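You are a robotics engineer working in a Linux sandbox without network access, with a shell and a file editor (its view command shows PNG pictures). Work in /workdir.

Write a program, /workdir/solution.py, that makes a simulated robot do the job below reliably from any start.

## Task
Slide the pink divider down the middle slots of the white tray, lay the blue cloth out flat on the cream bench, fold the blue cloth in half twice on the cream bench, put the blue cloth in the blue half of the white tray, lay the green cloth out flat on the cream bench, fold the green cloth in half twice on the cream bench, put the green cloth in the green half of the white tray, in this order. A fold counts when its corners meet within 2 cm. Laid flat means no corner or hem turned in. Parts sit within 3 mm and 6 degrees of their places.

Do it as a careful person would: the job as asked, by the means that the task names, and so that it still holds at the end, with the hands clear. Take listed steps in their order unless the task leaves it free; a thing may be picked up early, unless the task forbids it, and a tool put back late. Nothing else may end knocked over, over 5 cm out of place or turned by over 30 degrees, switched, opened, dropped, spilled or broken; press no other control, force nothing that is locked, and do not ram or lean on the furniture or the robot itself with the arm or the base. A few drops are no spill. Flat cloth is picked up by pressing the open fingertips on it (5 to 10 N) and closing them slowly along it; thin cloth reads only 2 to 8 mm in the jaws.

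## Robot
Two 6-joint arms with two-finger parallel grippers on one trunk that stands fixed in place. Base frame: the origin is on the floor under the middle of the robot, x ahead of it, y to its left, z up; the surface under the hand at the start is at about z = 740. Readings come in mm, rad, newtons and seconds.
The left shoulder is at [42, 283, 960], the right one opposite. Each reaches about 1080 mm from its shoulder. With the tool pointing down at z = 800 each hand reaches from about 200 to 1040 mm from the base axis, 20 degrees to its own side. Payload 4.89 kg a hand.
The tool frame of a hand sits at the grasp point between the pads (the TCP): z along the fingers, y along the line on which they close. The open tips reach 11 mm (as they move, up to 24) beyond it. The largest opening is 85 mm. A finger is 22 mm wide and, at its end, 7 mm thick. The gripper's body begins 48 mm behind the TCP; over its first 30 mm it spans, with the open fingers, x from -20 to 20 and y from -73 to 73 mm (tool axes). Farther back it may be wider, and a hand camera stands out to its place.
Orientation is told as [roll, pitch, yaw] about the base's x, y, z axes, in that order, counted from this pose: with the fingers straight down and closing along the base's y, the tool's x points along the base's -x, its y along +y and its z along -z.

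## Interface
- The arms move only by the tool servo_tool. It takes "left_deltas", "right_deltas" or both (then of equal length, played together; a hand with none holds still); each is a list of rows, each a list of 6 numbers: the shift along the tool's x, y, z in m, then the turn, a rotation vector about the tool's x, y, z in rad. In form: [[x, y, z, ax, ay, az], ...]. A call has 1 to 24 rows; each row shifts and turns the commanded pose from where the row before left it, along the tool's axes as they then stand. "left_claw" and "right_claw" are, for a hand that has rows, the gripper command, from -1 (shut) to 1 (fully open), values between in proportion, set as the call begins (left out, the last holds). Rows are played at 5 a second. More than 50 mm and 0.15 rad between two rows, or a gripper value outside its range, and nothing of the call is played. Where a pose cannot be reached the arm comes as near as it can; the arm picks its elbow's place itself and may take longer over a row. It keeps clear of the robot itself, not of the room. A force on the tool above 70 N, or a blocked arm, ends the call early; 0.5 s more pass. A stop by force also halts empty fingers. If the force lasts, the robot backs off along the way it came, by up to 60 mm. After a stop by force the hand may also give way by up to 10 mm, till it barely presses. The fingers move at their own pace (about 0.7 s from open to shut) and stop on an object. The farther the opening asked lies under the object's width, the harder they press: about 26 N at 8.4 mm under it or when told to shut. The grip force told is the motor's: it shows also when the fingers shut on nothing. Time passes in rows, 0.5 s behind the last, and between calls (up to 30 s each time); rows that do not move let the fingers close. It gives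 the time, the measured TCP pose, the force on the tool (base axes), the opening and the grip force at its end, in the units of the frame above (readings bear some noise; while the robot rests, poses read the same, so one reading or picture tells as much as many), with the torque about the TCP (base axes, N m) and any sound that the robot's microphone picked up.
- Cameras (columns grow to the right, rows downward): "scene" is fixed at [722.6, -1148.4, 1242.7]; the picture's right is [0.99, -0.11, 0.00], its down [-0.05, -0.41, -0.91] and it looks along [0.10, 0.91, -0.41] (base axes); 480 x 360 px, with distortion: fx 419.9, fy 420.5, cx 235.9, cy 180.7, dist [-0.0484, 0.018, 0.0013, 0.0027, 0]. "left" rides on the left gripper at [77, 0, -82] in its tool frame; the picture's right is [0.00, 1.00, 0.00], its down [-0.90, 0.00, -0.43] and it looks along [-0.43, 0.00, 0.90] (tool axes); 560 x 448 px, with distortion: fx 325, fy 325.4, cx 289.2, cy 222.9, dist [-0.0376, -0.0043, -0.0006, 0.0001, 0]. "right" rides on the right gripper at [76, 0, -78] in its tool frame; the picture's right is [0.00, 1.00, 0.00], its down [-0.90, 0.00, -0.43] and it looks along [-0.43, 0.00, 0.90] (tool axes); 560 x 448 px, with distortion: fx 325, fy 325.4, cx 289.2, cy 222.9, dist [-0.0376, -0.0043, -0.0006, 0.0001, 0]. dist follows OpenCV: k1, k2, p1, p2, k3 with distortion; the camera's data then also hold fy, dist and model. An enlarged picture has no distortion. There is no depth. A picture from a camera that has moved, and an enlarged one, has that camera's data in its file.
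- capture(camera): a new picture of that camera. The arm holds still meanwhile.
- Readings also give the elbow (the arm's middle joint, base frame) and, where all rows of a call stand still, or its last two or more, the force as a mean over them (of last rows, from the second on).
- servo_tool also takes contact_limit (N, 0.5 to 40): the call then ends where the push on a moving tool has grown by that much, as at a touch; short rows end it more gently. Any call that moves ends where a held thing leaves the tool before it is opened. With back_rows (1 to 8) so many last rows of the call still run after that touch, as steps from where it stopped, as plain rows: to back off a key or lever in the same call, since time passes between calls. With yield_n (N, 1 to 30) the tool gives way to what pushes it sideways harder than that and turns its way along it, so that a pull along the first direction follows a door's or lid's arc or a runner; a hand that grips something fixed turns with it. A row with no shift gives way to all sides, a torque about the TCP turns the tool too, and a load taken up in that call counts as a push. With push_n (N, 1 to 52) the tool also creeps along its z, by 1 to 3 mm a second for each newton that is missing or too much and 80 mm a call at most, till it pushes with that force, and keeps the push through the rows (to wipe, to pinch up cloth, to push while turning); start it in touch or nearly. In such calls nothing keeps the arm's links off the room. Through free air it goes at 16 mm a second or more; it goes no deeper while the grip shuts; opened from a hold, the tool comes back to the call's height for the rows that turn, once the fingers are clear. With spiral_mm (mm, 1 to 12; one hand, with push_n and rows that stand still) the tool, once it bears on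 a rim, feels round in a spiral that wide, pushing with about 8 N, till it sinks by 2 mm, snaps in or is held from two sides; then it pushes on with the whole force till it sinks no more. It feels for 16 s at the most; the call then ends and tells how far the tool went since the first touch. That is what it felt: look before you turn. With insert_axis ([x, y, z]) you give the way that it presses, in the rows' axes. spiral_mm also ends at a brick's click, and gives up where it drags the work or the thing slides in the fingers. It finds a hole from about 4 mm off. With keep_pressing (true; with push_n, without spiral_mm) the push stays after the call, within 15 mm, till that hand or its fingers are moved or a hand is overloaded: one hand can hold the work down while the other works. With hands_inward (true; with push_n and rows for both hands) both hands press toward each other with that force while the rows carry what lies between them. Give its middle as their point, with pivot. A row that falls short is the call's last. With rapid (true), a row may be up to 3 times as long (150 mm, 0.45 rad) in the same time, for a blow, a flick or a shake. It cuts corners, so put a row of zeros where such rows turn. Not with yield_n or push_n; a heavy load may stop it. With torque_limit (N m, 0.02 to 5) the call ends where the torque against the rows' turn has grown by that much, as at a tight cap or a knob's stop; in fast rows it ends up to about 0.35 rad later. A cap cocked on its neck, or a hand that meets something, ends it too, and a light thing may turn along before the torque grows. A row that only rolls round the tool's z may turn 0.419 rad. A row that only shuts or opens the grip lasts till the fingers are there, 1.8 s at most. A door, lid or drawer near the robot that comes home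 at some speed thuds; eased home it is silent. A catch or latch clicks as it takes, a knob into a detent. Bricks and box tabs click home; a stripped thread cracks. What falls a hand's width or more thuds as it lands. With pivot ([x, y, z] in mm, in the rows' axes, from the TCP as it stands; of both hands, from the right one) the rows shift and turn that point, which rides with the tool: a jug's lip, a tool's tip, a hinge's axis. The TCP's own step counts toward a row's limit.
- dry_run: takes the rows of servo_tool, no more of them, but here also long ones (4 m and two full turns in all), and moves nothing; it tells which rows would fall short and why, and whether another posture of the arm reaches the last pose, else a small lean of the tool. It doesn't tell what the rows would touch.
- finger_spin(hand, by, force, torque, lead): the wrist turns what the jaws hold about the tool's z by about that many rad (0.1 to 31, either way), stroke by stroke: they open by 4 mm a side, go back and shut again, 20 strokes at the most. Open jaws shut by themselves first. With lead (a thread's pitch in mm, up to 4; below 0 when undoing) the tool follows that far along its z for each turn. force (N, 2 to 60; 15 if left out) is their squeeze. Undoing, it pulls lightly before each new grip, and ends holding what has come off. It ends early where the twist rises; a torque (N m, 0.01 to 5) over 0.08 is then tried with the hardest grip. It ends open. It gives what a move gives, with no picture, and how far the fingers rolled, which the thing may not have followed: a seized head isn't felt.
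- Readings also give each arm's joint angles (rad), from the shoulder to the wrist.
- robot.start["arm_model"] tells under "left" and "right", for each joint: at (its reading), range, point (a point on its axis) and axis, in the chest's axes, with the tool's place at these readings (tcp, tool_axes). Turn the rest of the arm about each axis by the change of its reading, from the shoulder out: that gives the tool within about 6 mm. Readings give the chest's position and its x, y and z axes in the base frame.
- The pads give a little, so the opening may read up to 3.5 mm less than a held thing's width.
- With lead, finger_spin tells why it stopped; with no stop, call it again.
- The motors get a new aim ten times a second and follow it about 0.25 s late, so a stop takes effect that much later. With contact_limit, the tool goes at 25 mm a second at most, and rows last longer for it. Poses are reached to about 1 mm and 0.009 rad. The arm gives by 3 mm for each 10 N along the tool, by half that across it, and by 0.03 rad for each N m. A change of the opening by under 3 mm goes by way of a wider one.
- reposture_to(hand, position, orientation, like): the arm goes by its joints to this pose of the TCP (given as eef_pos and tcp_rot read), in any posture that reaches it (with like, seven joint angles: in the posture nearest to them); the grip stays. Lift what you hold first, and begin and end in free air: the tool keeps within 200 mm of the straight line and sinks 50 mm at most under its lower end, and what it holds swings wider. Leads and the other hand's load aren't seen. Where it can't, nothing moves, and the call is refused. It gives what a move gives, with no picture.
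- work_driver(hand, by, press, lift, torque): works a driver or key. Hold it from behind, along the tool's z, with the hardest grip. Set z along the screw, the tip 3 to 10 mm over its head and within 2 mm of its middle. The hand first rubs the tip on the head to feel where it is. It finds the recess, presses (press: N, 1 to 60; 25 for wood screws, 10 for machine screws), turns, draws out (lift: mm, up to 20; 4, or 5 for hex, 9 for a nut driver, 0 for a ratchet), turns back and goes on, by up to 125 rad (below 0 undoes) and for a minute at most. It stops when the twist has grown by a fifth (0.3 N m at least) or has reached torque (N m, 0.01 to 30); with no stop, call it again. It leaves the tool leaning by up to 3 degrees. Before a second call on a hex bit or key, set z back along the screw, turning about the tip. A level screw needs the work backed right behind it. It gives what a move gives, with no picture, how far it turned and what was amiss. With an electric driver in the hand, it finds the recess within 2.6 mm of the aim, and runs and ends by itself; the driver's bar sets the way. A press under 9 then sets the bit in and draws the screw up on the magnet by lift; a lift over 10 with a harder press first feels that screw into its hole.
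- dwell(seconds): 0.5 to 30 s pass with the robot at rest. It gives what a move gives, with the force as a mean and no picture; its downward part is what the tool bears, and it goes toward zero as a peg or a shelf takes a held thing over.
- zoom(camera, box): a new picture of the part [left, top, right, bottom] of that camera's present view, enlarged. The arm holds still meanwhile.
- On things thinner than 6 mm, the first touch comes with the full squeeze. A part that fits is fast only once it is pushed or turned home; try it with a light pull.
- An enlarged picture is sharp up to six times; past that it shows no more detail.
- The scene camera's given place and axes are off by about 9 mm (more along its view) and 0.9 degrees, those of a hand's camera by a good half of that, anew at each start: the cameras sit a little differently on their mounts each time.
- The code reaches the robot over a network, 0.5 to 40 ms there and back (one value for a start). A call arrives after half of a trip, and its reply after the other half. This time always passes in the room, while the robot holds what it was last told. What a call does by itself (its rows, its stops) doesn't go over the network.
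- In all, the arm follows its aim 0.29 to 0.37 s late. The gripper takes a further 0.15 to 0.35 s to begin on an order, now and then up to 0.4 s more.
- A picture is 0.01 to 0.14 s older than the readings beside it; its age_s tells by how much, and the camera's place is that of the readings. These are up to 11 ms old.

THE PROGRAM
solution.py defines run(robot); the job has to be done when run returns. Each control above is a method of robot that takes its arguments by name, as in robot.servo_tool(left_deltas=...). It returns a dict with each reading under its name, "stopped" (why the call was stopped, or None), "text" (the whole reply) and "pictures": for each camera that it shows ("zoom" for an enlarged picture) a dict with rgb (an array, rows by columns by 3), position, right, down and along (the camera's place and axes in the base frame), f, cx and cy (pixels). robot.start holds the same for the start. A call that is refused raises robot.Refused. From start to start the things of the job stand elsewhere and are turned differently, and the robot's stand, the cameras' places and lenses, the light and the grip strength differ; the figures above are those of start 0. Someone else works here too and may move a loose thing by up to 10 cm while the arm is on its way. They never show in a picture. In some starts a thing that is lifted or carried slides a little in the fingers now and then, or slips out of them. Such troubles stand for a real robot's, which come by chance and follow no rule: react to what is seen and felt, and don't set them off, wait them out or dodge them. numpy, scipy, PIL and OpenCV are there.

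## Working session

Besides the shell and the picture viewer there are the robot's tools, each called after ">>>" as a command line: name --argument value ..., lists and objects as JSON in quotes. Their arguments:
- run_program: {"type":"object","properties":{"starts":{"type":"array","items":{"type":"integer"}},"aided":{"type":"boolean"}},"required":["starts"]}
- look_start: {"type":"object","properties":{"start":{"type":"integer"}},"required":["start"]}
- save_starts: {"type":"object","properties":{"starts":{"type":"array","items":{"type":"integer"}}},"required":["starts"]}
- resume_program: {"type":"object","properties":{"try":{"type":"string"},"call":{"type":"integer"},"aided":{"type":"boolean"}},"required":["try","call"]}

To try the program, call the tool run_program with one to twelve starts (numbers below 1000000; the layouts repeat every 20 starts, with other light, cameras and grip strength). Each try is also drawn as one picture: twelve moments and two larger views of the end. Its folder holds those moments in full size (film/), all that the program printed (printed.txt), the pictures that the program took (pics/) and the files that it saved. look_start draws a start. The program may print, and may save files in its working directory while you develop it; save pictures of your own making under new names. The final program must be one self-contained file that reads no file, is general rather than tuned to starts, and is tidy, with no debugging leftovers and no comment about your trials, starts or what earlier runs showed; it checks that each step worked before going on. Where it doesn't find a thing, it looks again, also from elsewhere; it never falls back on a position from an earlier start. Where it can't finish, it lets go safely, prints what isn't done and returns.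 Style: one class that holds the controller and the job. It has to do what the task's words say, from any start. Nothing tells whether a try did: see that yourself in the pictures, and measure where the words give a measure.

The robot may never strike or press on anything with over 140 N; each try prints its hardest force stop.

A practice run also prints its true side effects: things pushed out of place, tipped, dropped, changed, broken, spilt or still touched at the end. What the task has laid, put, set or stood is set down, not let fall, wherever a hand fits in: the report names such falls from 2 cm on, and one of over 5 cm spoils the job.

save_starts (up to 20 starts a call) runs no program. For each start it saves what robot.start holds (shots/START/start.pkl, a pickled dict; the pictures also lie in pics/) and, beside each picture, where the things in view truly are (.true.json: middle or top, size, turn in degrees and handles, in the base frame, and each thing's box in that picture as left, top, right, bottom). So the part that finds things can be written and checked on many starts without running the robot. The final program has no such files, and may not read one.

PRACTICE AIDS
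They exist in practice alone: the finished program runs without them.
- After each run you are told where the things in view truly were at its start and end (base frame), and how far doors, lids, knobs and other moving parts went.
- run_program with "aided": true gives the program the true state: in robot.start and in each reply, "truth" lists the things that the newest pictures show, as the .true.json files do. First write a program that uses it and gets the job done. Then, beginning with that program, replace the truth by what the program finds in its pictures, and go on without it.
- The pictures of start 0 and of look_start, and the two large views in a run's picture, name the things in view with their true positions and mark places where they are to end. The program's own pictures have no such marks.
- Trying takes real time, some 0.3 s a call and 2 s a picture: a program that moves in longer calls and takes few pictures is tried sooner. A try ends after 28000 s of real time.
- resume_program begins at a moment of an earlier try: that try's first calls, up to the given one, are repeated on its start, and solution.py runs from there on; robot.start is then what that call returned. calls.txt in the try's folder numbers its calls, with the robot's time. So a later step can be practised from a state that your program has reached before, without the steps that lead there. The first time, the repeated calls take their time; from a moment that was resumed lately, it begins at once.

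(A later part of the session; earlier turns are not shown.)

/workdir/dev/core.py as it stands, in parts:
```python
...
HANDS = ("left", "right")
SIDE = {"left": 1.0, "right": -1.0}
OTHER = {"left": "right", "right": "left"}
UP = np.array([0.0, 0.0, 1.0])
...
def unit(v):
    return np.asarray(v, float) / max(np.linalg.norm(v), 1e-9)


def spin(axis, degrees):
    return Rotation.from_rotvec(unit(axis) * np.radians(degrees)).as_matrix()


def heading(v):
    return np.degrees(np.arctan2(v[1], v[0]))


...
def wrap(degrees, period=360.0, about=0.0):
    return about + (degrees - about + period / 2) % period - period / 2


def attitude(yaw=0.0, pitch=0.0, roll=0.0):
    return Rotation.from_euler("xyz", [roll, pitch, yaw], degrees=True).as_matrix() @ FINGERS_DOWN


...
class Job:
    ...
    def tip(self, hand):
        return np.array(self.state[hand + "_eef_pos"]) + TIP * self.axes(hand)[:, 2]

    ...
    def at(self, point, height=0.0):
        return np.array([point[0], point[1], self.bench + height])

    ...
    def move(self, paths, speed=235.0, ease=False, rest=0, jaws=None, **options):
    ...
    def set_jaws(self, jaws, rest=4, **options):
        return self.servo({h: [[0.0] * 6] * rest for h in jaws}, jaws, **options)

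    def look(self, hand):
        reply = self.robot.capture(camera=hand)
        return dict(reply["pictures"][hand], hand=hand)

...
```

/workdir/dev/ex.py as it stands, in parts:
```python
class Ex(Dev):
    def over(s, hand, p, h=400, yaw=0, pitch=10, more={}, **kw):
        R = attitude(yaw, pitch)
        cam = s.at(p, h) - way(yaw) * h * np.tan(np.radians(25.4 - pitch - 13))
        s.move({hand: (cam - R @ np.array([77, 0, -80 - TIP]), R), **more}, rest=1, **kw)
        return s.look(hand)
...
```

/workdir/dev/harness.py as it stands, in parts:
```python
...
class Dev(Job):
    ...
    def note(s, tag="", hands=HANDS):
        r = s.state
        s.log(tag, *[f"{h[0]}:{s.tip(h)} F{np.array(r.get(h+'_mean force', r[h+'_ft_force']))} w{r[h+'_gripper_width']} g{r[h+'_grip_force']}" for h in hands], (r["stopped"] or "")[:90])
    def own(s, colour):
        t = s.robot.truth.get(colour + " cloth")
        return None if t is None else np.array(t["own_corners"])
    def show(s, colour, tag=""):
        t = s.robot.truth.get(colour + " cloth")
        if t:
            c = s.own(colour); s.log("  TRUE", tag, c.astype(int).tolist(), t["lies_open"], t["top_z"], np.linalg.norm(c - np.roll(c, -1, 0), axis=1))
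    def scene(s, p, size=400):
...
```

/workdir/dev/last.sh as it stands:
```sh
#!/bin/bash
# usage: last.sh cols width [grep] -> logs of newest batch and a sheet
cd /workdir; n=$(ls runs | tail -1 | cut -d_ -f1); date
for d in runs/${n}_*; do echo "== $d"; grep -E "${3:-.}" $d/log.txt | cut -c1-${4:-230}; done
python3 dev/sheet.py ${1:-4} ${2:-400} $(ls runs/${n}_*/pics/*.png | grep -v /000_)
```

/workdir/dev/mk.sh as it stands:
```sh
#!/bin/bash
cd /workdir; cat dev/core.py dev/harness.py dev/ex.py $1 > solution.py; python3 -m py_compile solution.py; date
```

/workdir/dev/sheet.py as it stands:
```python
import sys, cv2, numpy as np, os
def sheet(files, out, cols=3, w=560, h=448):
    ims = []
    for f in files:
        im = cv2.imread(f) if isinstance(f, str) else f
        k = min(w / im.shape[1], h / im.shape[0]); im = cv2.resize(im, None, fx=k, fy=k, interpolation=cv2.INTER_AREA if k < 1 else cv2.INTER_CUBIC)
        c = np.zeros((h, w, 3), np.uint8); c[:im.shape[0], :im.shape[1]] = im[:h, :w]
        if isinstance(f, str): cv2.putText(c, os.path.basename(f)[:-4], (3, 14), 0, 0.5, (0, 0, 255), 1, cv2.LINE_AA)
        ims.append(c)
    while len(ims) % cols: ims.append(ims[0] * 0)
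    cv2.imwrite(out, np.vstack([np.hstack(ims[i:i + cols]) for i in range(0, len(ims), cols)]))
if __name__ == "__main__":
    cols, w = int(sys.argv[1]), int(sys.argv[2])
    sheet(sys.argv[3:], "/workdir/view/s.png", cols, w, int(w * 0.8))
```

View /workdir/view/s.png

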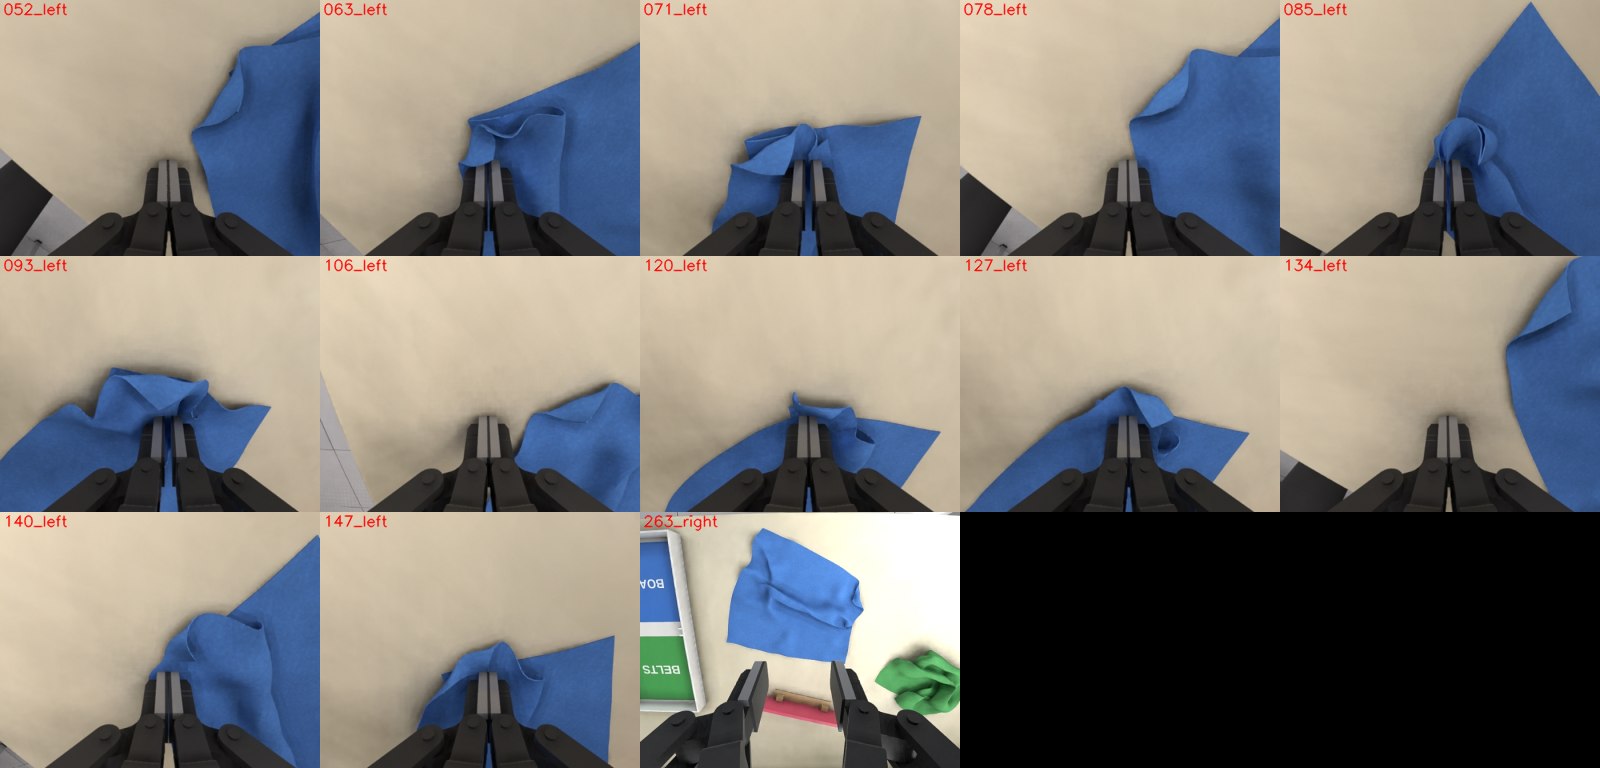

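```bash
cd /workdir; cat >> dev/ex.py <<'EOF'
    def press(s, spots, gap=0, force=6):
        drop = 57 - np.sqrt(57 ** 2 - max(gap / 2 - 6, 0) ** 2)
        s.move({h: [(s.at(p, 40), R), (s.at(p, 8 - drop), R)] for h, (p, R) in spots.items()}, jaws={h: gap for h in spots})
        s.move({h: (s.at(p, 1.2 - drop - 0.3 * force), R) for h, (p, R) in spots.items()}, speed=25); s.note("press", spots)
    def lift(s, hands, h=40):
        s.move({k: (s.tip(k) + UP * h, None) for k in hands})
    def lean(s, hand, tilt):
        return spin([0, 1, 0], -tilt) @ attitude(-90 * SIDE[hand])
    def edge_grip(s, ys, ex=458, tilt=55, gap=40):
        R = {h: s.lean(h, tilt) for h in ys}
        n = np.array([np.cos(np.radians(tilt)), 0, np.sin(np.radians(tilt))])
        low = lambda h, x, z: (np.array([ex + x, ys[h], s.bench + z]) + n * gap / 2, R[h])
        s.move({h: [low(h, -45, 60), low(h, -45, -24)] for h in ys}, jaws={h: gap for h in ys}); s.note("below", ys)
        s.move({h: [low(h, -6, -24), low(h, -5, -10)] for h in ys}, speed=60); s.note("under", ys); s.look(list(ys)[0])
        s.move({h: (np.array([ex - 3, ys[h], s.bench + 3]), R[h]) for h in ys}, jaws={h: 5 for h in ys}, rest=3)
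        s.set_jaws({h: 0 for h in ys}, rest=1); s.note("shut", ys); s.look(list(ys)[0])
    def fold(s, hands, x1, col, top=0.36):
        p = {h: s.tip(h) for h in hands}; x0 = p[hands[0]][0]; L = x1 - x0
        path = {h: [(np.array([x0 + L * u, p[h][1], s.bench + z]), s.lean(h, t)) for u, z, t in [(0.04, 0.08 * L, 50), (0.2, top * 0.72 * L, 30), (0.5, top * L, 0), (0.8, top * 0.62 * L, -20), (0.95, 0.1 * L, -30), (1, 10, -30)]] for h in hands}
        s.move({h: q[:3] for h, q in path.items()}, speed=120); s.note("mid", hands); s.scene([x0 + L / 2, np.mean([q[1] for q in p.values()]), 790], 260)
        s.move({h: q[3:] for h, q in path.items()}, speed=120); s.note("over", hands); s.show(col); s.look(hands[0])
        s.set_jaws({h: 16 for h in hands}, rest=1)
        s.move({h: [(s.tip(h) + [30, 0, 2], None), (s.tip(h) + [40, 0, 60], None)] for h in hands}, speed=100); s.show(col, "folded")
EOF
cat > dev/e9.py <<'EOF'
def run(robot):
    s = Ex(robot); col = "blue"
    c = s.own(col); mid = np.array([600, -56, 740.])
    s.move({"left": ([560, 100, 820], attitude(-60)), "right": ([620, -150, 820], attitude(60))})
    for h, k in (("left", [464, 80, 740]), ("right", [462, -190, 740])):
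        d = unit(np.array(k) - mid)
        s.press({OTHER[h]: (mid - d * 30, attitude(90 * SIDE[h]))}, force=10)
        s.press({h: (k - d * 80, attitude(wrap(heading(d) + 90, 180)))}, force=0)
        s.move({h: (s.tip(h) + d * 80, None)}, speed=60, push_n=2); s.note("swept")
        s.lift(HANDS); s.show(col)
    s.over("right", [610, -50], more={"left": ([500, 300, 1000], attitude())}); c = s.own(col)
    m = c.mean(0); x0 = (c[0, 0] + c[1, 0]) / 2 - 272
    s.press({"right": ([x0 + 70, m[1]], attitude())}, gap=80)
    s.move({"right": (s.tip("right") + [458 - 22 - x0, 0, 0], None)}, speed=80); s.note("slid"); s.lift(["right"]); s.show(col); c = s.own(col)
    s.edge_grip({"left": c[0, 1] - 28, "right": c[1, 1] + 28})
    s.fold(HANDS, (c[0, 0] + c[1, 0]) / 2 - 19, col)
    s.over("right", [610, -50], h=300, more={"left": ([500, 300, 1000], attitude())}); s.show(col, "end")
EOF
dev/mk.sh dev/e9.py
```

```text
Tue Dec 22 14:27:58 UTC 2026
```

>>> resume_program --try "010_start16" --call 30 --aided true

```text
start 16: the program crashed; ended at 63 s after 7 calls; force stops 0; side effects: blue wiper is still touched; picture: runs/012_start16/film.png
truly, at the start (base frame, mm): pink divider middle [868.0, -56.0, 769.0], turned -105.0 degrees; blue cloth middle [591.0, 192.0, 758.0], its own corners [[541.0, 290.0, 742.0], [538.0, 196.0, 741.0], [584.0, 94.0, 741.0], [669.0, 233.0, 742.0]], 31% lying open; cream bench top [768.0, -76.0, 740.0], turned -90.0 degrees; blue half of the white tray top [582.0, -386.0, 743.0], turned -90.0 degrees; green cloth middle [808.0, 245.0, 755.0], its own corners [[793.0, 214.0, 745.0], [809.0, 119.0, 741.0], [855.0, 172.0, 741.0], [855.0, 357.0, 741.0]], 37% lying open; green half of the white tray top [774.0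, -386.0, 743.0], turned -90.0 degrees; white cloth tray middle [678.0, -386.0, 758.0], turned -90.0 degrees
truly, at the end (base frame, mm): pink divider middle [868.0, -56.0, 769.0], turned -105.0 degrees; blue cloth middle [586.0, -16.0, 755.0], its own corners [[649.0, 125.0, 741.0], [714.0, -139.0, 744.0], [594.0, -79.0, 771.0], [470.0, 91.0, 772.0]], 58% lying open; cream bench top [768.0, -76.0, 740.0], turned -90.0 degrees; green cloth middle [808.0, 245.0, 755.0], its own corners [[793.0, 214.0, 745.0], [809.0, 119.0, 741.0], [855.0, 172.0, 741.0], [855.0, 357.0, 741.0]], 37% lying open; wooden stand middle [868.0, -56.0, 749.0], turned -105.0 degrees; white cloth tray middle [678.0, -386.0, 758.0], turned -90.0 degrees
Traceback (most recent call last):
  File "solution.py", line 294, in run
    s.press({OTHER[h]: (mid - d * 30, attitude(90 * SIDE[h]))}, force=10)
    ~~~~~~~^^^^^^^^^^^^^^^^^^^^^^^^^^^^^^^^^^^^^^^^^^^^^^^^^^^^^^^^^^^^^^
  File "solution.py", line 267, in press
    s.move({h: [(s.at(p, 40), R), (s.at(p, 8 - drop), R)] for h, (p, R) in spots.items()}, jaws={h: gap for h in spots})
    ~~~~~~^^^^^^^^^^^^^^^^^^^^^^^^^^^^^^^^^^^^^^^^^^^^^^^^^^^^^^^^^^^^^^^^^^^^^^^^^^^^^^^^^^^^^^^^^^^^^^^^^^^^^^^^^^^^^^
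  File "solution.py", line 155, in move
    raise RuntimeError(fault)
RuntimeError: the hands would meet
```

```bash
cd /workdir; dev/last.sh 4 400
```

```text
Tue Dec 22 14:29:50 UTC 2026
== runs/012_start16
[3 56s w15] press r:[622.8 -76.9 742.2] F[ 0.5 -2.4 10.7] w1.5 g42.5 
[5 60s w32] press l:[522.   23.7 748.3] F[-2.8  2.3 20.5] w1.5 g42.4 
[6 62s w41] swept l:[467.2  78.5 751. ] F[ 5.6 -6.4  1.2] w1.5 g41.8 r:[620.7 -73.6 742. ] F[-4.2  5.6 11.2] w1.5 g41.9 
[7 63s w44]   TRUE  [[649, 125, 741], [714, -139, 744], [594, -79, 771], [470, 91, 772]] 0.58 802.0 [271.9 136.9 210.4 184.8]ls: cannot access 'runs/012_*/pics/*.png': No such file or directory
Traceback (most recent call last):
  File "/workdir/dev/sheet.py", line 14, in <module>
    sheet(sys.argv[3:], "/workdir/view/s.png", cols, w, int(w * 0.8))
    ~~~~~^^^^^^^^^^^^^^^^^^^^^^^^^^^^^^^^^^^^^^^^^^^^^^^^^^^^^^^^^^^^
  File "/workdir/dev/sheet.py", line 11, in sheet
    cv2.imwrite(out, np.vstack([np.hstack(ims[i:i + cols]) for i in range(0, len(ims), cols)]))
                     ~~~~~~~~~^^^^^^^^^^^^^^^^^^^^^^^^^^^^^^^^^^^^^^^^^^^^^^^^^^^^^^^^^^^^^^^^
ValueError: need at least one array to concatenate
```

View /workdir/view/s.png

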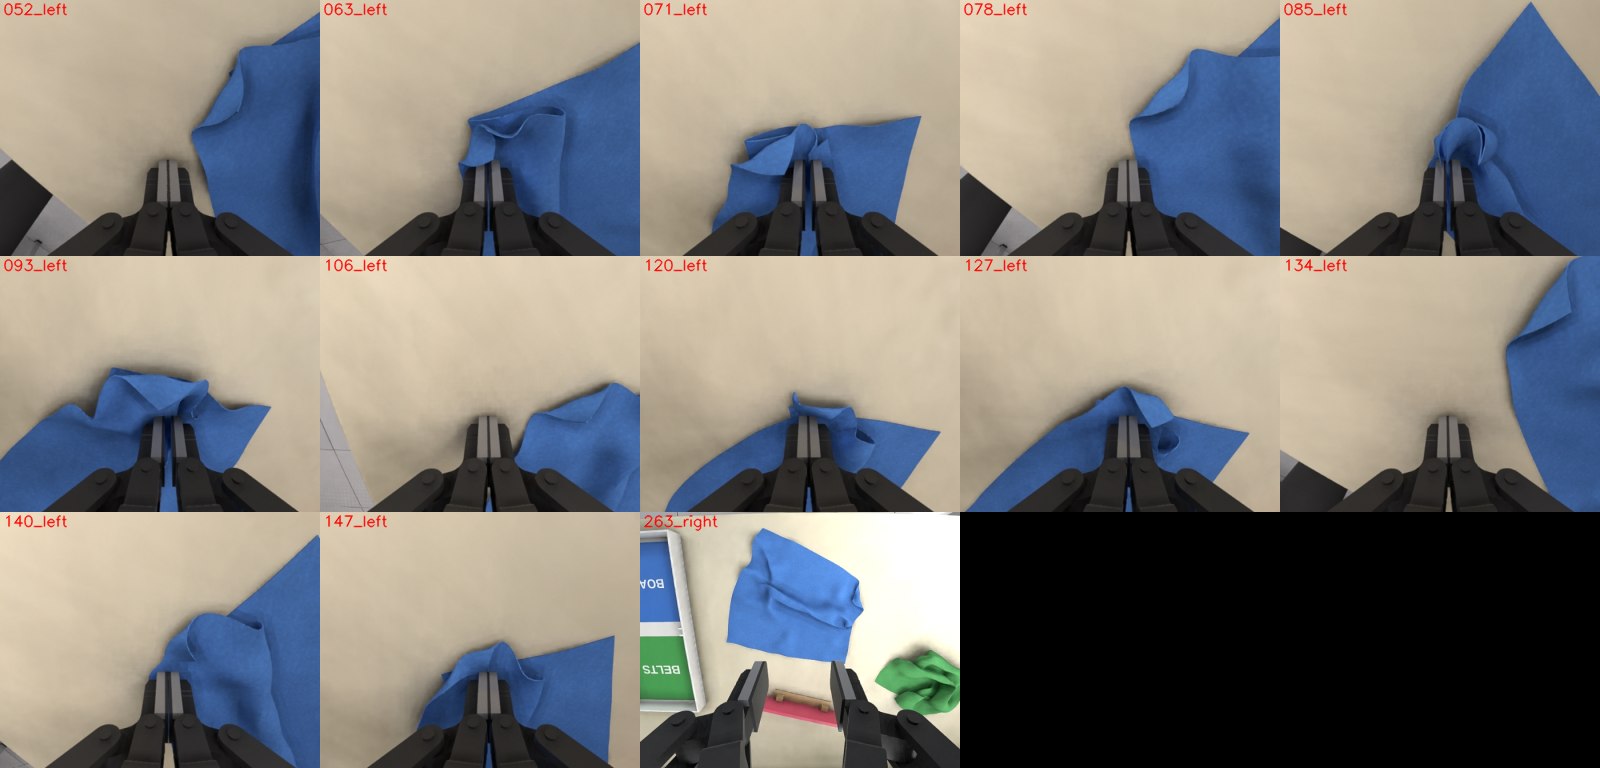

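```bash
cd /workdir && ls dev runs | head -80 && cat dev/core.py
```

```text
dev:
base.py
cal.py
col.py
core.py
e1.py
e2.py
e3.py
e4.py
e5.py
e6.py
e7.py
e8.py
e9.py
ex.py
harness.py
last.sh
mk.sh
pics.py
rec.py
sheet.py

runs:
002_start0
003_start16
004_start21
004_start3
004_start30
004_start7
005_start16
005_start18
005_start3
005_start6
006_start4
007_start16
007_start18
007_start3
007_start6
008_start16
008_start18
009_start16
009_start18
009_start3
009_start6
010_start16
011_start16
012_start16
import cv2
import numpy as np
from scipy.ndimage import gaussian_filter1d, map_coordinates
from scipy.optimize import least_squares
from scipy.spatial.transform import Rotation

HANDS = ("left", "right")
SIDE = {"left": 1.0, "right": -1.0}
OTHER = {"left": "right", "right": "left"}
UP = np.array([0.0, 0.0, 1.0])
FINGERS_DOWN = np.diag([-1.0, 1.0, -1.0])
TIP = 24.0
OPEN = 85.0
ARM_BASE = np.array([60.0, 420.0, 960.0])
UPPER_ARM, FOREARM, WRIST_ASIDE, WRIST_LINK, WRIST_TO_TIP = 425.0, 392.0, 127.0, 100.0, 266.0
HAND_BALLS = np.array([[0, 10, -12, 14], [0, -10, -12, 14], [0, 18, -40, 21], [0, -18, -40, 21], [0, 40, -65, 22],
                       [0, -40, -65, 22], [0, 50, -88, 22], [0, -50, -88, 22], [0, 0, -85, 30], [0, 0, -130, 42],
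                       [0, 0, -170, 42], [0, 0, -210, 45], [0, 0, -250, 48], [0, 0, -290, 48], [80, 0, -116, 25],
                       [-42, 0, -122, 24]], float)


def unit(v):
    return np.asarray(v, float) / max(np.linalg.norm(v), 1e-9)


def spin(axis, degrees):
    return Rotation.from_rotvec(unit(axis) * np.radians(degrees)).as_matrix()


def heading(v):
    return np.degrees(np.arctan2(v[1], v[0]))


def way(degrees):
    return np.array([np.cos(np.radians(degrees)), np.sin(np.radians(degrees)), 0.0])


def wrap(degrees, period=360.0, about=0.0):
    return about + (degrees - about + period / 2) % period - period / 2


def attitude(yaw=0.0, pitch=0.0, roll=0.0):
    return Rotation.from_euler("xyz", [roll, pitch, yaw], degrees=True).as_matrix() @ FINGERS_DOWN


def colour_mask(rgb, colour):
    r, g, b = np.moveaxis(np.log(cv2.GaussianBlur(rgb.astype(np.float32), (0, 0), 0.7) + 4), 2, 0)
    if colour == "blue":
        return (b - r > 0.4) & (b - g > 0.12)
    if colour == "green":
        return (g - r > 0.22) & (g - b > 0.2)
    return (r - g > 0.5) & (b - g > -0.1)


class Job:
    def __init__(self, robot):
        self.robot = robot
        self.state = robot.start
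        self.mount = {hand: np.zeros(6) for hand in HANDS}
        self.bench = 740.0

    def axes(self, hand):
        return Rotation.from_euler("xyz", self.state[hand + "_tcp_rot"]).as_matrix() @ FINGERS_DOWN

    def tip(self, hand):
        return np.array(self.state[hand + "_eef_pos"]) + TIP * self.axes(hand)[:, 2]

    def opening(self, hand):
        return self.state[hand + "_gripper_width"]

    def at(self, point, height=0.0):
        return np.array([point[0], point[1], self.bench + height])

    def pose(self, hand):
        return self.tip(hand), self.axes(hand)

    def arm(self, hand, pose):
        """Reach to spare (mm), roll of the last joint (degrees) and balls that cover the arm at this pose."""
        tip, axes = pose
        base = ARM_BASE * [1, SIDE[hand], 1]
        wrist = tip - WRIST_TO_TIP * axes[:, 2]
        radius = max(np.linalg.norm((wrist - base)[:2]), WRIST_ASIDE)
        ahead = way(heading(wrist - base) + SIDE[hand] * np.degrees(np.arcsin(WRIST_ASIDE / radius)))
        across = np.cross(UP, ahead)
        link = unit(np.cross(axes[:, 2], across))
        knee = wrist - WRIST_LINK * link
        end = knee + SIDE[hand] * WRIST_ASIDE * across
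        span = np.linalg.norm(end - base)
        along = (end - base) / span
        foot = (UPPER_ARM ** 2 - FOREARM ** 2 + span ** 2) / (2 * span)
        elbow = base + foot * along + np.sqrt(max(UPPER_ARM ** 2 - foot ** 2, 0)) * np.cross(along, across)
        centres = np.vstack([np.linspace(wrist, knee - 20 * link, 4), np.linspace(knee, end, 4)[1:], np.linspace(end, elbow, 8)[1:]])
        balls = np.vstack([np.c_[tip + HAND_BALLS[:, :3] @ axes.T, HAND_BALLS[:, 3]], np.c_[centres, np.full(len(centres), 52.0)]])
        roll = np.degrees(np.arctan2(-link @ axes[:, 1], -link @ axes[:, 0]))
        return min(UPPER_ARM + FOREARM - span, radius - 250), roll, balls

    def clearance(self, poses):
        a, b = (self.arm(h, poses.get(h) or self.pose(h))[2] for h in HANDS)
        return (np.linalg.norm(a[:, None, :3] - b[:, :3], axis=2) - a[:, None, 3] - b[:, 3]).min()

    def reaches(self, hand, pose, spare=10.0):
        margin, roll, _ = self.arm(hand, pose)
        return margin > spare and abs(roll) < 165

    def servo(self, rows, jaws=None, **options):
        for hand, width in (jaws or {}).items():
            options[hand + "_claw"] = float(np.clip(2 * width / OPEN - 1, -1, 1))
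        self.state = self.robot.servo_tool(**{h + "_deltas": r for h, r in rows.items()}, **options)
        return not self.state["stopped"]

    def tracks(self, paths, speed=235.0, ease=False):
        poses = {}
        count = max(len(path) for path in paths.values())
        for hand, path in paths.items():
            poses[hand] = [(self.tip(hand), self.axes(hand))]
            for point, axes in path + [(None, None)] * (count - len(path)):
                before = poses[hand][-1]
                poses[hand].append((before[0] if point is None else np.array(point, float), before[1] if axes is None else axes))
        lengths = np.full(count, 1e-6)
        for path in poses.values():
            for i, ((p, a), (q, b)) in enumerate(zip(path, path[1:])):
                shift = max(np.linalg.norm(q - p), np.linalg.norm(q - p - TIP * (b - a)[:, 2]))
                lengths[i] = max(lengths[i], 5 * shift / speed, Rotation.from_matrix(a.T @ b).magnitude() / 0.145)
        ends = np.r_[0, np.cumsum(lengths)]
        ramp = [0.25, 0.55, 0.85] if ease else []
        steps = np.array(ramp + [1.0] * int(np.ceil(max(ends[-1] - 2 * sum(ramp), 0))) + ramp[::-1])
        marks = np.interp(np.r_[0, np.cumsum(steps)] / steps.sum() * ends[-1], ends, np.arange(count + 1))
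        tracks = {hand: [] for hand in poses}
        for hand, path in poses.items():
            for mark in marks:
                i = min(int(mark), count - 1)
                (p, a), (q, b) = path[i], path[i + 1]
                axes = a @ Rotation.from_rotvec(Rotation.from_matrix(a.T @ b).as_rotvec() * (mark - i)).as_matrix()
                tracks[hand].append((p + (q - p) * (mark - i), axes))
        return tracks

    def fault(self, tracks):
        steps = [dict(zip(tracks, poses)) for poses in zip(*tracks.values())]
        gaps = [self.clearance(poses) for poses in steps]
        if min(gaps) < min(4.0, gaps[0] - 2):
            return "the hands would meet"
        for hand, track in tracks.items():
            margins, rolls = np.array([self.arm(hand, pose)[:2] for pose in track]).T
            if margins.min() < min(2.0, margins[0] - 2) or np.abs(np.unwrap(rolls, period=360)).max() > max(172, abs(rolls[0]) + 1):
                return f"the {hand} hand cannot reach"
        return None

    def move(self, paths, speed=235.0, ease=False, rest=0, jaws=None, **options):
        paths = {h: p if isinstance(p, list) else [p] for h, p in paths.items()}
        for hand in jaws or {}:
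            paths.setdefault(hand, [(None, None)])
        tracks = self.tracks(paths, speed, ease)
        fault = self.fault(tracks)
        if fault:
            raise RuntimeError(fault)
        rows = {hand: [np.r_[a.T @ (q - p - TIP * (b - a)[:, 2]) / 1000, Rotation.from_matrix(a.T @ b).as_rotvec()].tolist()
                       for (p, a), (q, b) in zip(track, track[1:])] + [[0.0] * 6] * rest for hand, track in tracks.items()}
        for first in range(0, len(next(iter(rows.values()))), 24):
            if not self.servo({h: r[first:first + 24] for h, r in rows.items()}, jaws, **options):
                return False
        return True

    def set_jaws(self, jaws, rest=4, **options):
        return self.servo({h: [[0.0] * 6] * rest for h in jaws}, jaws, **options)

    def look(self, hand):
        reply = self.robot.capture(camera=hand)
        return dict(reply["pictures"][hand], hand=hand)

    def camera(self, pic, mount=None):
        mount = self.mount.get(pic["hand"], np.zeros(6)) if mount is None else mount
        axes = np.stack([pic["right"], pic["down"], pic["along"]], 1)
        return pic["position"] + axes @ mount[:3], axes @ Rotation.from_rotvec(mount[3:]).as_matrix()

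    def project(self, pic, points, mount=None):
        place, axes = self.camera(pic, mount)
        q = (points - place) @ axes
        x, y = np.moveaxis(np.clip(q[..., :2] / np.maximum(q[..., 2:], 1e-3), -1.4, 1.4), -1, 0)
        k1, k2, p1, p2, k3 = pic.get("dist", np.zeros(5))
        r = x * x + y * y
        s = 1 + r * (k1 + r * (k2 + r * k3))
        u = x * s + 2 * p1 * x * y + p2 * (r + 2 * x * x)
        v = y * s + p1 * (r + 2 * y * y) + 2 * p2 * x * y
        return np.stack([pic["f"] * u + pic["cx"], pic.get("fy", pic["f"]) * v + pic["cy"]], -1)

    def plan_view(self, pic, origin, shape, step=1.0):
        grid = np.stack([*np.indices(shape) * step, np.zeros(shape)], -1) + origin
        uv = self.project(pic, grid).astype(np.float32)
        return cv2.remap(pic["rgb"], uv[..., 0], uv[..., 1], cv2.INTER_LINEAR)

    def outline(self, pic, colour, near, radius=300):
        origin = self.at(near, 1.0) - [radius, radius, 0]
        view = self.plan_view(pic, origin, (2 * radius, 2 * radius))
        contours, _ = cv2.findContours(colour_mask(view, colour).astype(np.uint8), cv2.RETR_EXTERNAL, cv2.CHAIN_APPROX_NONE)
        contours = [c for c in contours if cv2.contourArea(c) > 300]
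        best = max(contours, key=lambda c: cv2.pointPolygonTest(c, (radius, radius), True))
        ring = gaussian_filter1d(best[:, 0, ::-1].astype(float), 1.0, axis=0, mode="wrap") + origin[:2]
        ring = np.vstack([ring, ring[:1]])
        run = np.r_[0, np.cumsum(np.linalg.norm(np.diff(ring, axis=0), axis=1))]
        return np.stack([np.interp(np.arange(0, run[-1], 1.0), run, ring[:, k]) for k in (0, 1)], 1)
```

```bash
cd /workdir && cat dev/harness.py dev/ex.py dev/e9.py dev/mk.sh dev/last.sh dev/sheet.py dev/pics.py
```

```text
import time, os, re, pickle
np.set_printoptions(precision=1, suppress=True, linewidth=220)
class Spy:
    def __init__(s, robot):
        s.r = robot; s.start = robot.start; s.Refused = robot.Refused; s.n = 0; s.t0 = time.time(); s.truth = {}; s.eat(robot.start)
        s.f = open("log.txt", "w"); s.rec = open("rec.pkl", "wb")
    def eat(s, r):
        for t in r.get("truth") or []: s.truth[t["name"]] = t
        if "time_s" in r: s.t = r["time_s"]
    def __getattr__(s, name):
        def call(**kw):
            r = getattr(s.r, name)(**kw); s.n += 1; s.eat(r)
            pickle.dump((s.n, name, kw, {k: v for k, v in r.items() if k != "pictures"}, {c: dict(p, rgb=None) for c, p in r.get("pictures", {}).items()}), s.rec); s.rec.flush()
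            return r
        return call
class Dev(Job):
    def __init__(s, robot):
        super().__init__(Spy(robot))
        m = re.search(r"start(\d+)", os.getcwd()); s.no = int(m.group(1)) if m else 0
        s.sc = robot.start.get("pictures", {}).get("scene")
    def log(s, *a):
        print(f"[{s.robot.n} {s.robot.t:.0f}s w{time.time()-s.robot.t0:.0f}]", *a, file=s.robot.f, flush=True)
    def note(s, tag="", hands=HANDS):
        r = s.state
        s.log(tag, *[f"{h[0]}:{s.tip(h)} F{np.array(r.get(h+'_mean force', r[h+'_ft_force']))} w{r[h+'_gripper_width']} g{r[h+'_grip_force']}" for h in hands], (r["stopped"] or "")[:90])
    def own(s, colour):
        t = s.robot.truth.get(colour + " cloth")
        return None if t is None else np.array(t["own_corners"])
    def show(s, colour, tag=""):
        t = s.robot.truth.get(colour + " cloth")
        if t:
            c = s.own(colour); s.log("  TRUE", tag, c.astype(int).tolist(), t["lies_open"], t["top_z"], np.linalg.norm(c - np.roll(c, -1, 0), axis=1))
    def scene(s, p, size=400):
        if s.sc is None: s.sc = s.robot.capture(camera="scene")["pictures"]["scene"]
        c = s.sc
        d = np.array(p) - c["position"]; z = d @ c["along"]
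        u, v = c["cx"] + c["f"] * (d @ c["right"]) / z, c["cy"] + c["f"] * (d @ c["down"]) / z
        r = c["f"] * size / 2 / z
        try: s.robot.zoom(camera="scene", box=[int(x) for x in (max(0, u - r * 1.25), max(0, v - r), min(480, u + r * 1.25), min(360, v + r))])
        except s.robot.Refused as e: s.log("zoom refused", e)
class Ex(Dev):
    def over(s, hand, p, h=400, yaw=0, pitch=10, more={}, **kw):
        R = attitude(yaw, pitch)
        cam = s.at(p, h) - way(yaw) * h * np.tan(np.radians(25.4 - pitch - 13))
        s.move({hand: (cam - R @ np.array([77, 0, -80 - TIP]), R), **more}, rest=1, **kw)
        return s.look(hand)
    def inward(s, pic, colour, c):
        ring = s.outline(pic, colour, c); i = np.argmin(np.linalg.norm(ring - c[:2], axis=1)); n = len(ring)
        ks = range(i - 8, i + 9)
        i = min(ks, key=lambda k: np.linalg.norm(ring[(k + 10) % n] - ring[(k - 10) % n])) % n
        d = unit(unit(ring[(i + 22) % n] - ring[i]) + unit(ring[(i - 22) % n] - ring[i]))
        return np.r_[d, 0]
    def pinch(s, spots, gap=22, force=7, mode="push", high=70):
        s.move({h: [(s.at(p, high), R), (s.at(p, 9), R)] for h, (p, R) in spots.items()}, jaws={h: gap for h in spots})
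        drop = 57 - np.sqrt(57 ** 2 - max(gap / 2 - 6, 0) ** 2)
        if mode == "push":
            s.move({h: (s.at(p, 1 - drop), R) for h, (p, R) in spots.items()}, speed=25)
            s.set_jaws({h: 4.5 for h in spots}, rest=3, push_n=force); s.note("half", spots)
            s.set_jaws({h: 0 for h in spots}, rest=1)
        else:
            s.move({h: (s.at(p, 1 - 0.3 * force - drop), R) for h, (p, R) in spots.items()}, speed=25)
            s.set_jaws({h: 0 for h in spots}, rest=4)
        s.note("pinch", spots)
    def press(s, spots, gap=0, force=6):
        drop = 57 - np.sqrt(57 ** 2 - max(gap / 2 - 6, 0) ** 2)
        s.move({h: [(s.at(p, 40), R), (s.at(p, 8 - drop), R)] for h, (p, R) in spots.items()}, jaws={h: gap for h in spots})
        s.move({h: (s.at(p, 1.2 - drop - 0.3 * force), R) for h, (p, R) in spots.items()}, speed=25); s.note("press", spots)
    def lift(s, hands, h=40):
        s.move({k: (s.tip(k) + UP * h, None) for k in hands})
    def lean(s, hand, tilt):
        return spin([0, 1, 0], -tilt) @ attitude(-90 * SIDE[hand])
    def edge_grip(s, ys, ex=458, tilt=55, gap=40):
        R = {h: s.lean(h, tilt) for h in ys}
        n = np.array([np.cos(np.radians(tilt)), 0, np.sin(np.radians(tilt))])
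        low = lambda h, x, z: (np.array([ex + x, ys[h], s.bench + z]) + n * gap / 2, R[h])
        s.move({h: [low(h, -45, 60), low(h, -45, -24)] for h in ys}, jaws={h: gap for h in ys}); s.note("below", ys)
        s.move({h: [low(h, -6, -24), low(h, -5, -10)] for h in ys}, speed=60); s.note("under", ys); s.look(list(ys)[0])
        s.move({h: (np.array([ex - 3, ys[h], s.bench + 3]), R[h]) for h in ys}, jaws={h: 5 for h in ys}, rest=3)
        s.set_jaws({h: 0 for h in ys}, rest=1); s.note("shut", ys); s.look(list(ys)[0])
    def fold(s, hands, x1, col, top=0.36):
        p = {h: s.tip(h) for h in hands}; x0 = p[hands[0]][0]; L = x1 - x0
        path = {h: [(np.array([x0 + L * u, p[h][1], s.bench + z]), s.lean(h, t)) for u, z, t in [(0.04, 0.08 * L, 50), (0.2, top * 0.72 * L, 30), (0.5, top * L, 0), (0.8, top * 0.62 * L, -20), (0.95, 0.1 * L, -30), (1, 10, -30)]] for h in hands}
        s.move({h: q[:3] for h, q in path.items()}, speed=120); s.note("mid", hands); s.scene([x0 + L / 2, np.mean([q[1] for q in p.values()]), 790], 260)
        s.move({h: q[3:] for h, q in path.items()}, speed=120); s.note("over", hands); s.show(col); s.look(hands[0])
        s.set_jaws({h: 16 for h in hands}, rest=1)
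        s.move({h: [(s.tip(h) + [30, 0, 2], None), (s.tip(h) + [40, 0, 60], None)] for h in hands}, speed=100); s.show(col, "folded")
def run(robot):
    s = Ex(robot); col = "blue"
    c = s.own(col); mid = np.array([600, -56, 740.])
    s.move({"left": ([560, 100, 820], attitude(-60)), "right": ([620, -150, 820], attitude(60))})
    for h, k in (("left", [464, 80, 740]), ("right", [462, -190, 740])):
        d = unit(np.array(k) - mid)
        s.press({OTHER[h]: (mid - d * 30, attitude(90 * SIDE[h]))}, force=10)
        s.press({h: (k - d * 80, attitude(wrap(heading(d) + 90, 180)))}, force=0)
        s.move({h: (s.tip(h) + d * 80, None)}, speed=60, push_n=2); s.note("swept")
        s.lift(HANDS); s.show(col)
    s.over("right", [610, -50], more={"left": ([500, 300, 1000], attitude())}); c = s.own(col)
    m = c.mean(0); x0 = (c[0, 0] + c[1, 0]) / 2 - 272
    s.press({"right": ([x0 + 70, m[1]], attitude())}, gap=80)
    s.move({"right": (s.tip("right") + [458 - 22 - x0, 0, 0], None)}, speed=80); s.note("slid"); s.lift(["right"]); s.show(col); c = s.own(col)
    s.edge_grip({"left": c[0, 1] - 28, "right": c[1, 1] + 28})
    s.fold(HANDS, (c[0, 0] + c[1, 0]) / 2 - 19, col)
    s.over("right", [610, -50], h=300, more={"left": ([500, 300, 1000], attitude())}); s.show(col, "end")
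#!/bin/bash
cd /workdir; cat dev/core.py dev/harness.py dev/ex.py $1 > solution.py; python3 -m py_compile solution.py; date
#!/bin/bash
# usage: last.sh cols width [grep] -> logs of newest batch and a sheet
cd /workdir; n=$(ls runs | tail -1 | cut -d_ -f1); date
for d in runs/${n}_*; do echo "== $d"; grep -E "${3:-.}" $d/log.txt | cut -c1-${4:-230}; done
python3 dev/sheet.py ${1:-4} ${2:-400} $(ls runs/${n}_*/pics/*.png | grep -v /000_)
import sys, cv2, numpy as np, os
def sheet(files, out, cols=3, w=560, h=448):
    ims = []
    for f in files:
        im = cv2.imread(f) if isinstance(f, str) else f
        k = min(w / im.shape[1], h / im.shape[0]); im = cv2.resize(im, None, fx=k, fy=k, interpolation=cv2.INTER_AREA if k < 1 else cv2.INTER_CUBIC)
        c = np.zeros((h, w, 3), np.uint8); c[:im.shape[0], :im.shape[1]] = im[:h, :w]
        if isinstance(f, str): cv2.putText(c, os.path.basename(f)[:-4], (3, 14), 0, 0.5, (0, 0, 255), 1, cv2.LINE_AA)
        ims.append(c)
    while len(ims) % cols: ims.append(ims[0] * 0)
    cv2.imwrite(out, np.vstack([np.hstack(ims[i:i + cols]) for i in range(0, len(ims), cols)]))
if __name__ == "__main__":
    cols, w = int(sys.argv[1]), int(sys.argv[2])
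    sheet(sys.argv[3:], "/workdir/view/s.png", cols, w, int(w * 0.8))
import json, cv2, numpy as np, glob
def load(f):
    d = json.load(open(f[:-4] + ".json"))
    d = {k: (np.array(v, float) if isinstance(v, list) else v) for k, v in d.items()}
    d["rgb"] = cv2.imread(f)[:, :, ::-1].copy()
    return d
```

```bash
cd /workdir && cat dev/cal.py; cut -c1-150 runs/010_start16/calls.txt | tail -45; nproc; free -g
```

```text
from pics import *
import sys
from scipy.optimize import least_squares
from scipy.spatial.transform import Rotation as Rot
from scipy.ndimage import map_coordinates
np.set_printoptions(precision=2, suppress=True, linewidth=200)
def project(p, X, m):
    A = np.stack([p["right"], p["down"], p["along"]], 1)
    C = p["position"] + A @ m[:3]; A = A @ Rot.from_rotvec(m[3:6]).as_matrix()
    q = (X - C) @ A
    x, y = q[..., 0] / q[..., 2], q[..., 1] / q[..., 2]
    k1, k2, p1, p2, k3 = p["dist"]; k1 = k1 + m[9]
    r = x * x + y * y; s = 1 + r * (k1 + r * (k2 + r * k3))
    u = x * s + 2 * p1 * x * y + p2 * (r + 2 * x * x); v = y * s + p1 * (r + 2 * y * y) + 2 * p2 * x * y
    return np.stack([p["f"] * (1 + m[6]) * u + p["cx"] + m[7], p["fy"] * (1 + m[6]) * v + p["cy"] + m[8]], -1)
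def model(t):
    x, y, z, yaw, off, a, b = t
    P, N = [], []
    s = np.linspace(-0.9, 0.9, 15)
    for c in (-off, off):
        for sg in (-1, 1):
            P += [(c + sg * a, k * b) for k in s]; N += [(sg, 0)] * len(s)
            P += [(c + k * a, sg * b) for k in s]; N += [(0, sg)] * len(s)
    R = Rot.from_euler("z", yaw).as_matrix()[:, :2]
    return np.array(P) @ R.T + [x, y, z], np.array(N) @ R.T
def edges(p, t, m, span):
    P, N = model(t)
    uv = project(p, P, m); T = project(p, P + np.cross([0, 0, 1], N), m) - uv
    n = np.stack([T[:, 1], -T[:, 0]], 1); n /= np.linalg.norm(n, axis=1)[:, None]
    n *= np.sign((n * (project(p, P + N, m) - uv)).sum(1))[:, None]
    top = P + (p["position"] - P) * (35 / (p["position"][2] - P[:, 2:]))
    loc = (top - t[:3]) @ Rot.from_euler("z", t[3]).as_matrix()
    ok = (abs(loc[:, 0]) < 183) & (abs(loc[:, 1]) < 87) & (uv > 6).all(1) & (uv < [553, 441]).all(1)
    k = np.arange(-span, span + .01, 0.25)
    S = uv[:, None] + k[None, :, None] * n[:, None]
    red = cv2.GaussianBlur(p["rgb"][..., 0].astype(np.float32), (0, 0), 1.0)
    prof = map_coordinates(red, [S[..., 1], S[..., 0]], order=3, mode="nearest")
    g = np.gradient(prof, axis=1) * 4
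    i = np.clip(g.argmax(1), 1, len(k) - 2); r = np.arange(len(i))
    d = 0.5 * (g[r, i - 1] - g[r, i + 1]) / (g[r, i - 1] - 2 * g[r, i] + g[r, i + 1] - 1e-9)
    ok &= (g[r, i] > 8) & (abs(d) < 1)
    return uv + (k[i] + d * .25)[:, None] * n, n, ok
for d in sorted(glob.glob("/workdir/runs/004_*")):
  for free in (0, 1):
    ps = [(f.split("_")[-1][0], load(f)) for f in sorted(glob.glob(d + "/pics/*.png")) if "000_" not in f]
    x = np.r_[678, -386, 743, 0, 91, 76, 76, np.zeros(20)]
    sig = np.tile(np.r_[[5] * 3, [0.01] * 3, np.array([0.02, 5, 5, 0.02]) * (1 if free else 1e-4)], 2)
    M = lambda x, h: x[7:17] if h == "r" else x[17:]
    for span in (14, 6, 3):
        E = [edges(p, x[:7], M(x, h), span) for h, p in ps]
        def res(x, split=False):
            P, _ = model(x[:7])
            r = [((project(p, P, M(x, h)) - e) * n).sum(1)[ok] for (h, p), (e, n, ok) in zip(ps, E)]
            return r if split else np.concatenate(r + [0.3 * x[7:] / sig])
        x = least_squares(res, x, loss="soft_l1", f_scale=0.3, x_scale=np.r_[1, 1, 1, .01, 1, 1, 1, sig]).x
    print(d[-7:], x[:3], f"{np.degrees(x[3]):.2f}", x[4:7], "rms", np.array([np.median(abs(r)) * 1.48 for r in res(x, True)]))
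    for h in "rl": m = M(x, h); print("     ", h, m[:3], np.degrees(m[3:6]), m[6:] * [100, 1, 1, 100])
1 1.7 s servo_tool
2 1.7 s capture
3 3.6 s servo_tool
4 4.7 s servo_tool
5 6.8 s servo_tool
6 8.0 s servo_tool
7 9.7 s servo_tool
8 12.8 s servo_tool
9 17.4 s servo_tool
10 21.3 s servo_tool
11 23.4 s servo_tool
12 23.4 s capture
13 25.5 s servo_tool
14 28.8 s servo_tool
15 30.2 s servo_tool
16 32.5 s servo_tool
17 33.7 s servo_tool
18 33.8 s capture
19 35.2 s servo_tool
20 36.0 s servo_tool
21 38.3 s servo_tool
22 39.8 s servo_tool
23 39.8 s capture
24 41.0 s servo_tool
25 42.1 s servo_tool
26 44.6 s servo_tool
27 45.8 s servo_tool
28 45.9 s capture
29 49.3 s servo_tool
30 50.7 s servo_tool
31 52.1 s servo_tool
32 52.1 s capture
33 52.2 s zoom
34 56.0 s servo_tool
35 56.1 s zoom
36 58.1 s servo_tool
37 58.1 s capture
38 58.2 s capture
39 59.2 s servo_tool
40 62.3 s servo_tool
41 62.3 s capture
2
               total        used        free      shared  buff/cache   available
Mem:               3           0           3           0           0           3
Swap:              0           0           0
```

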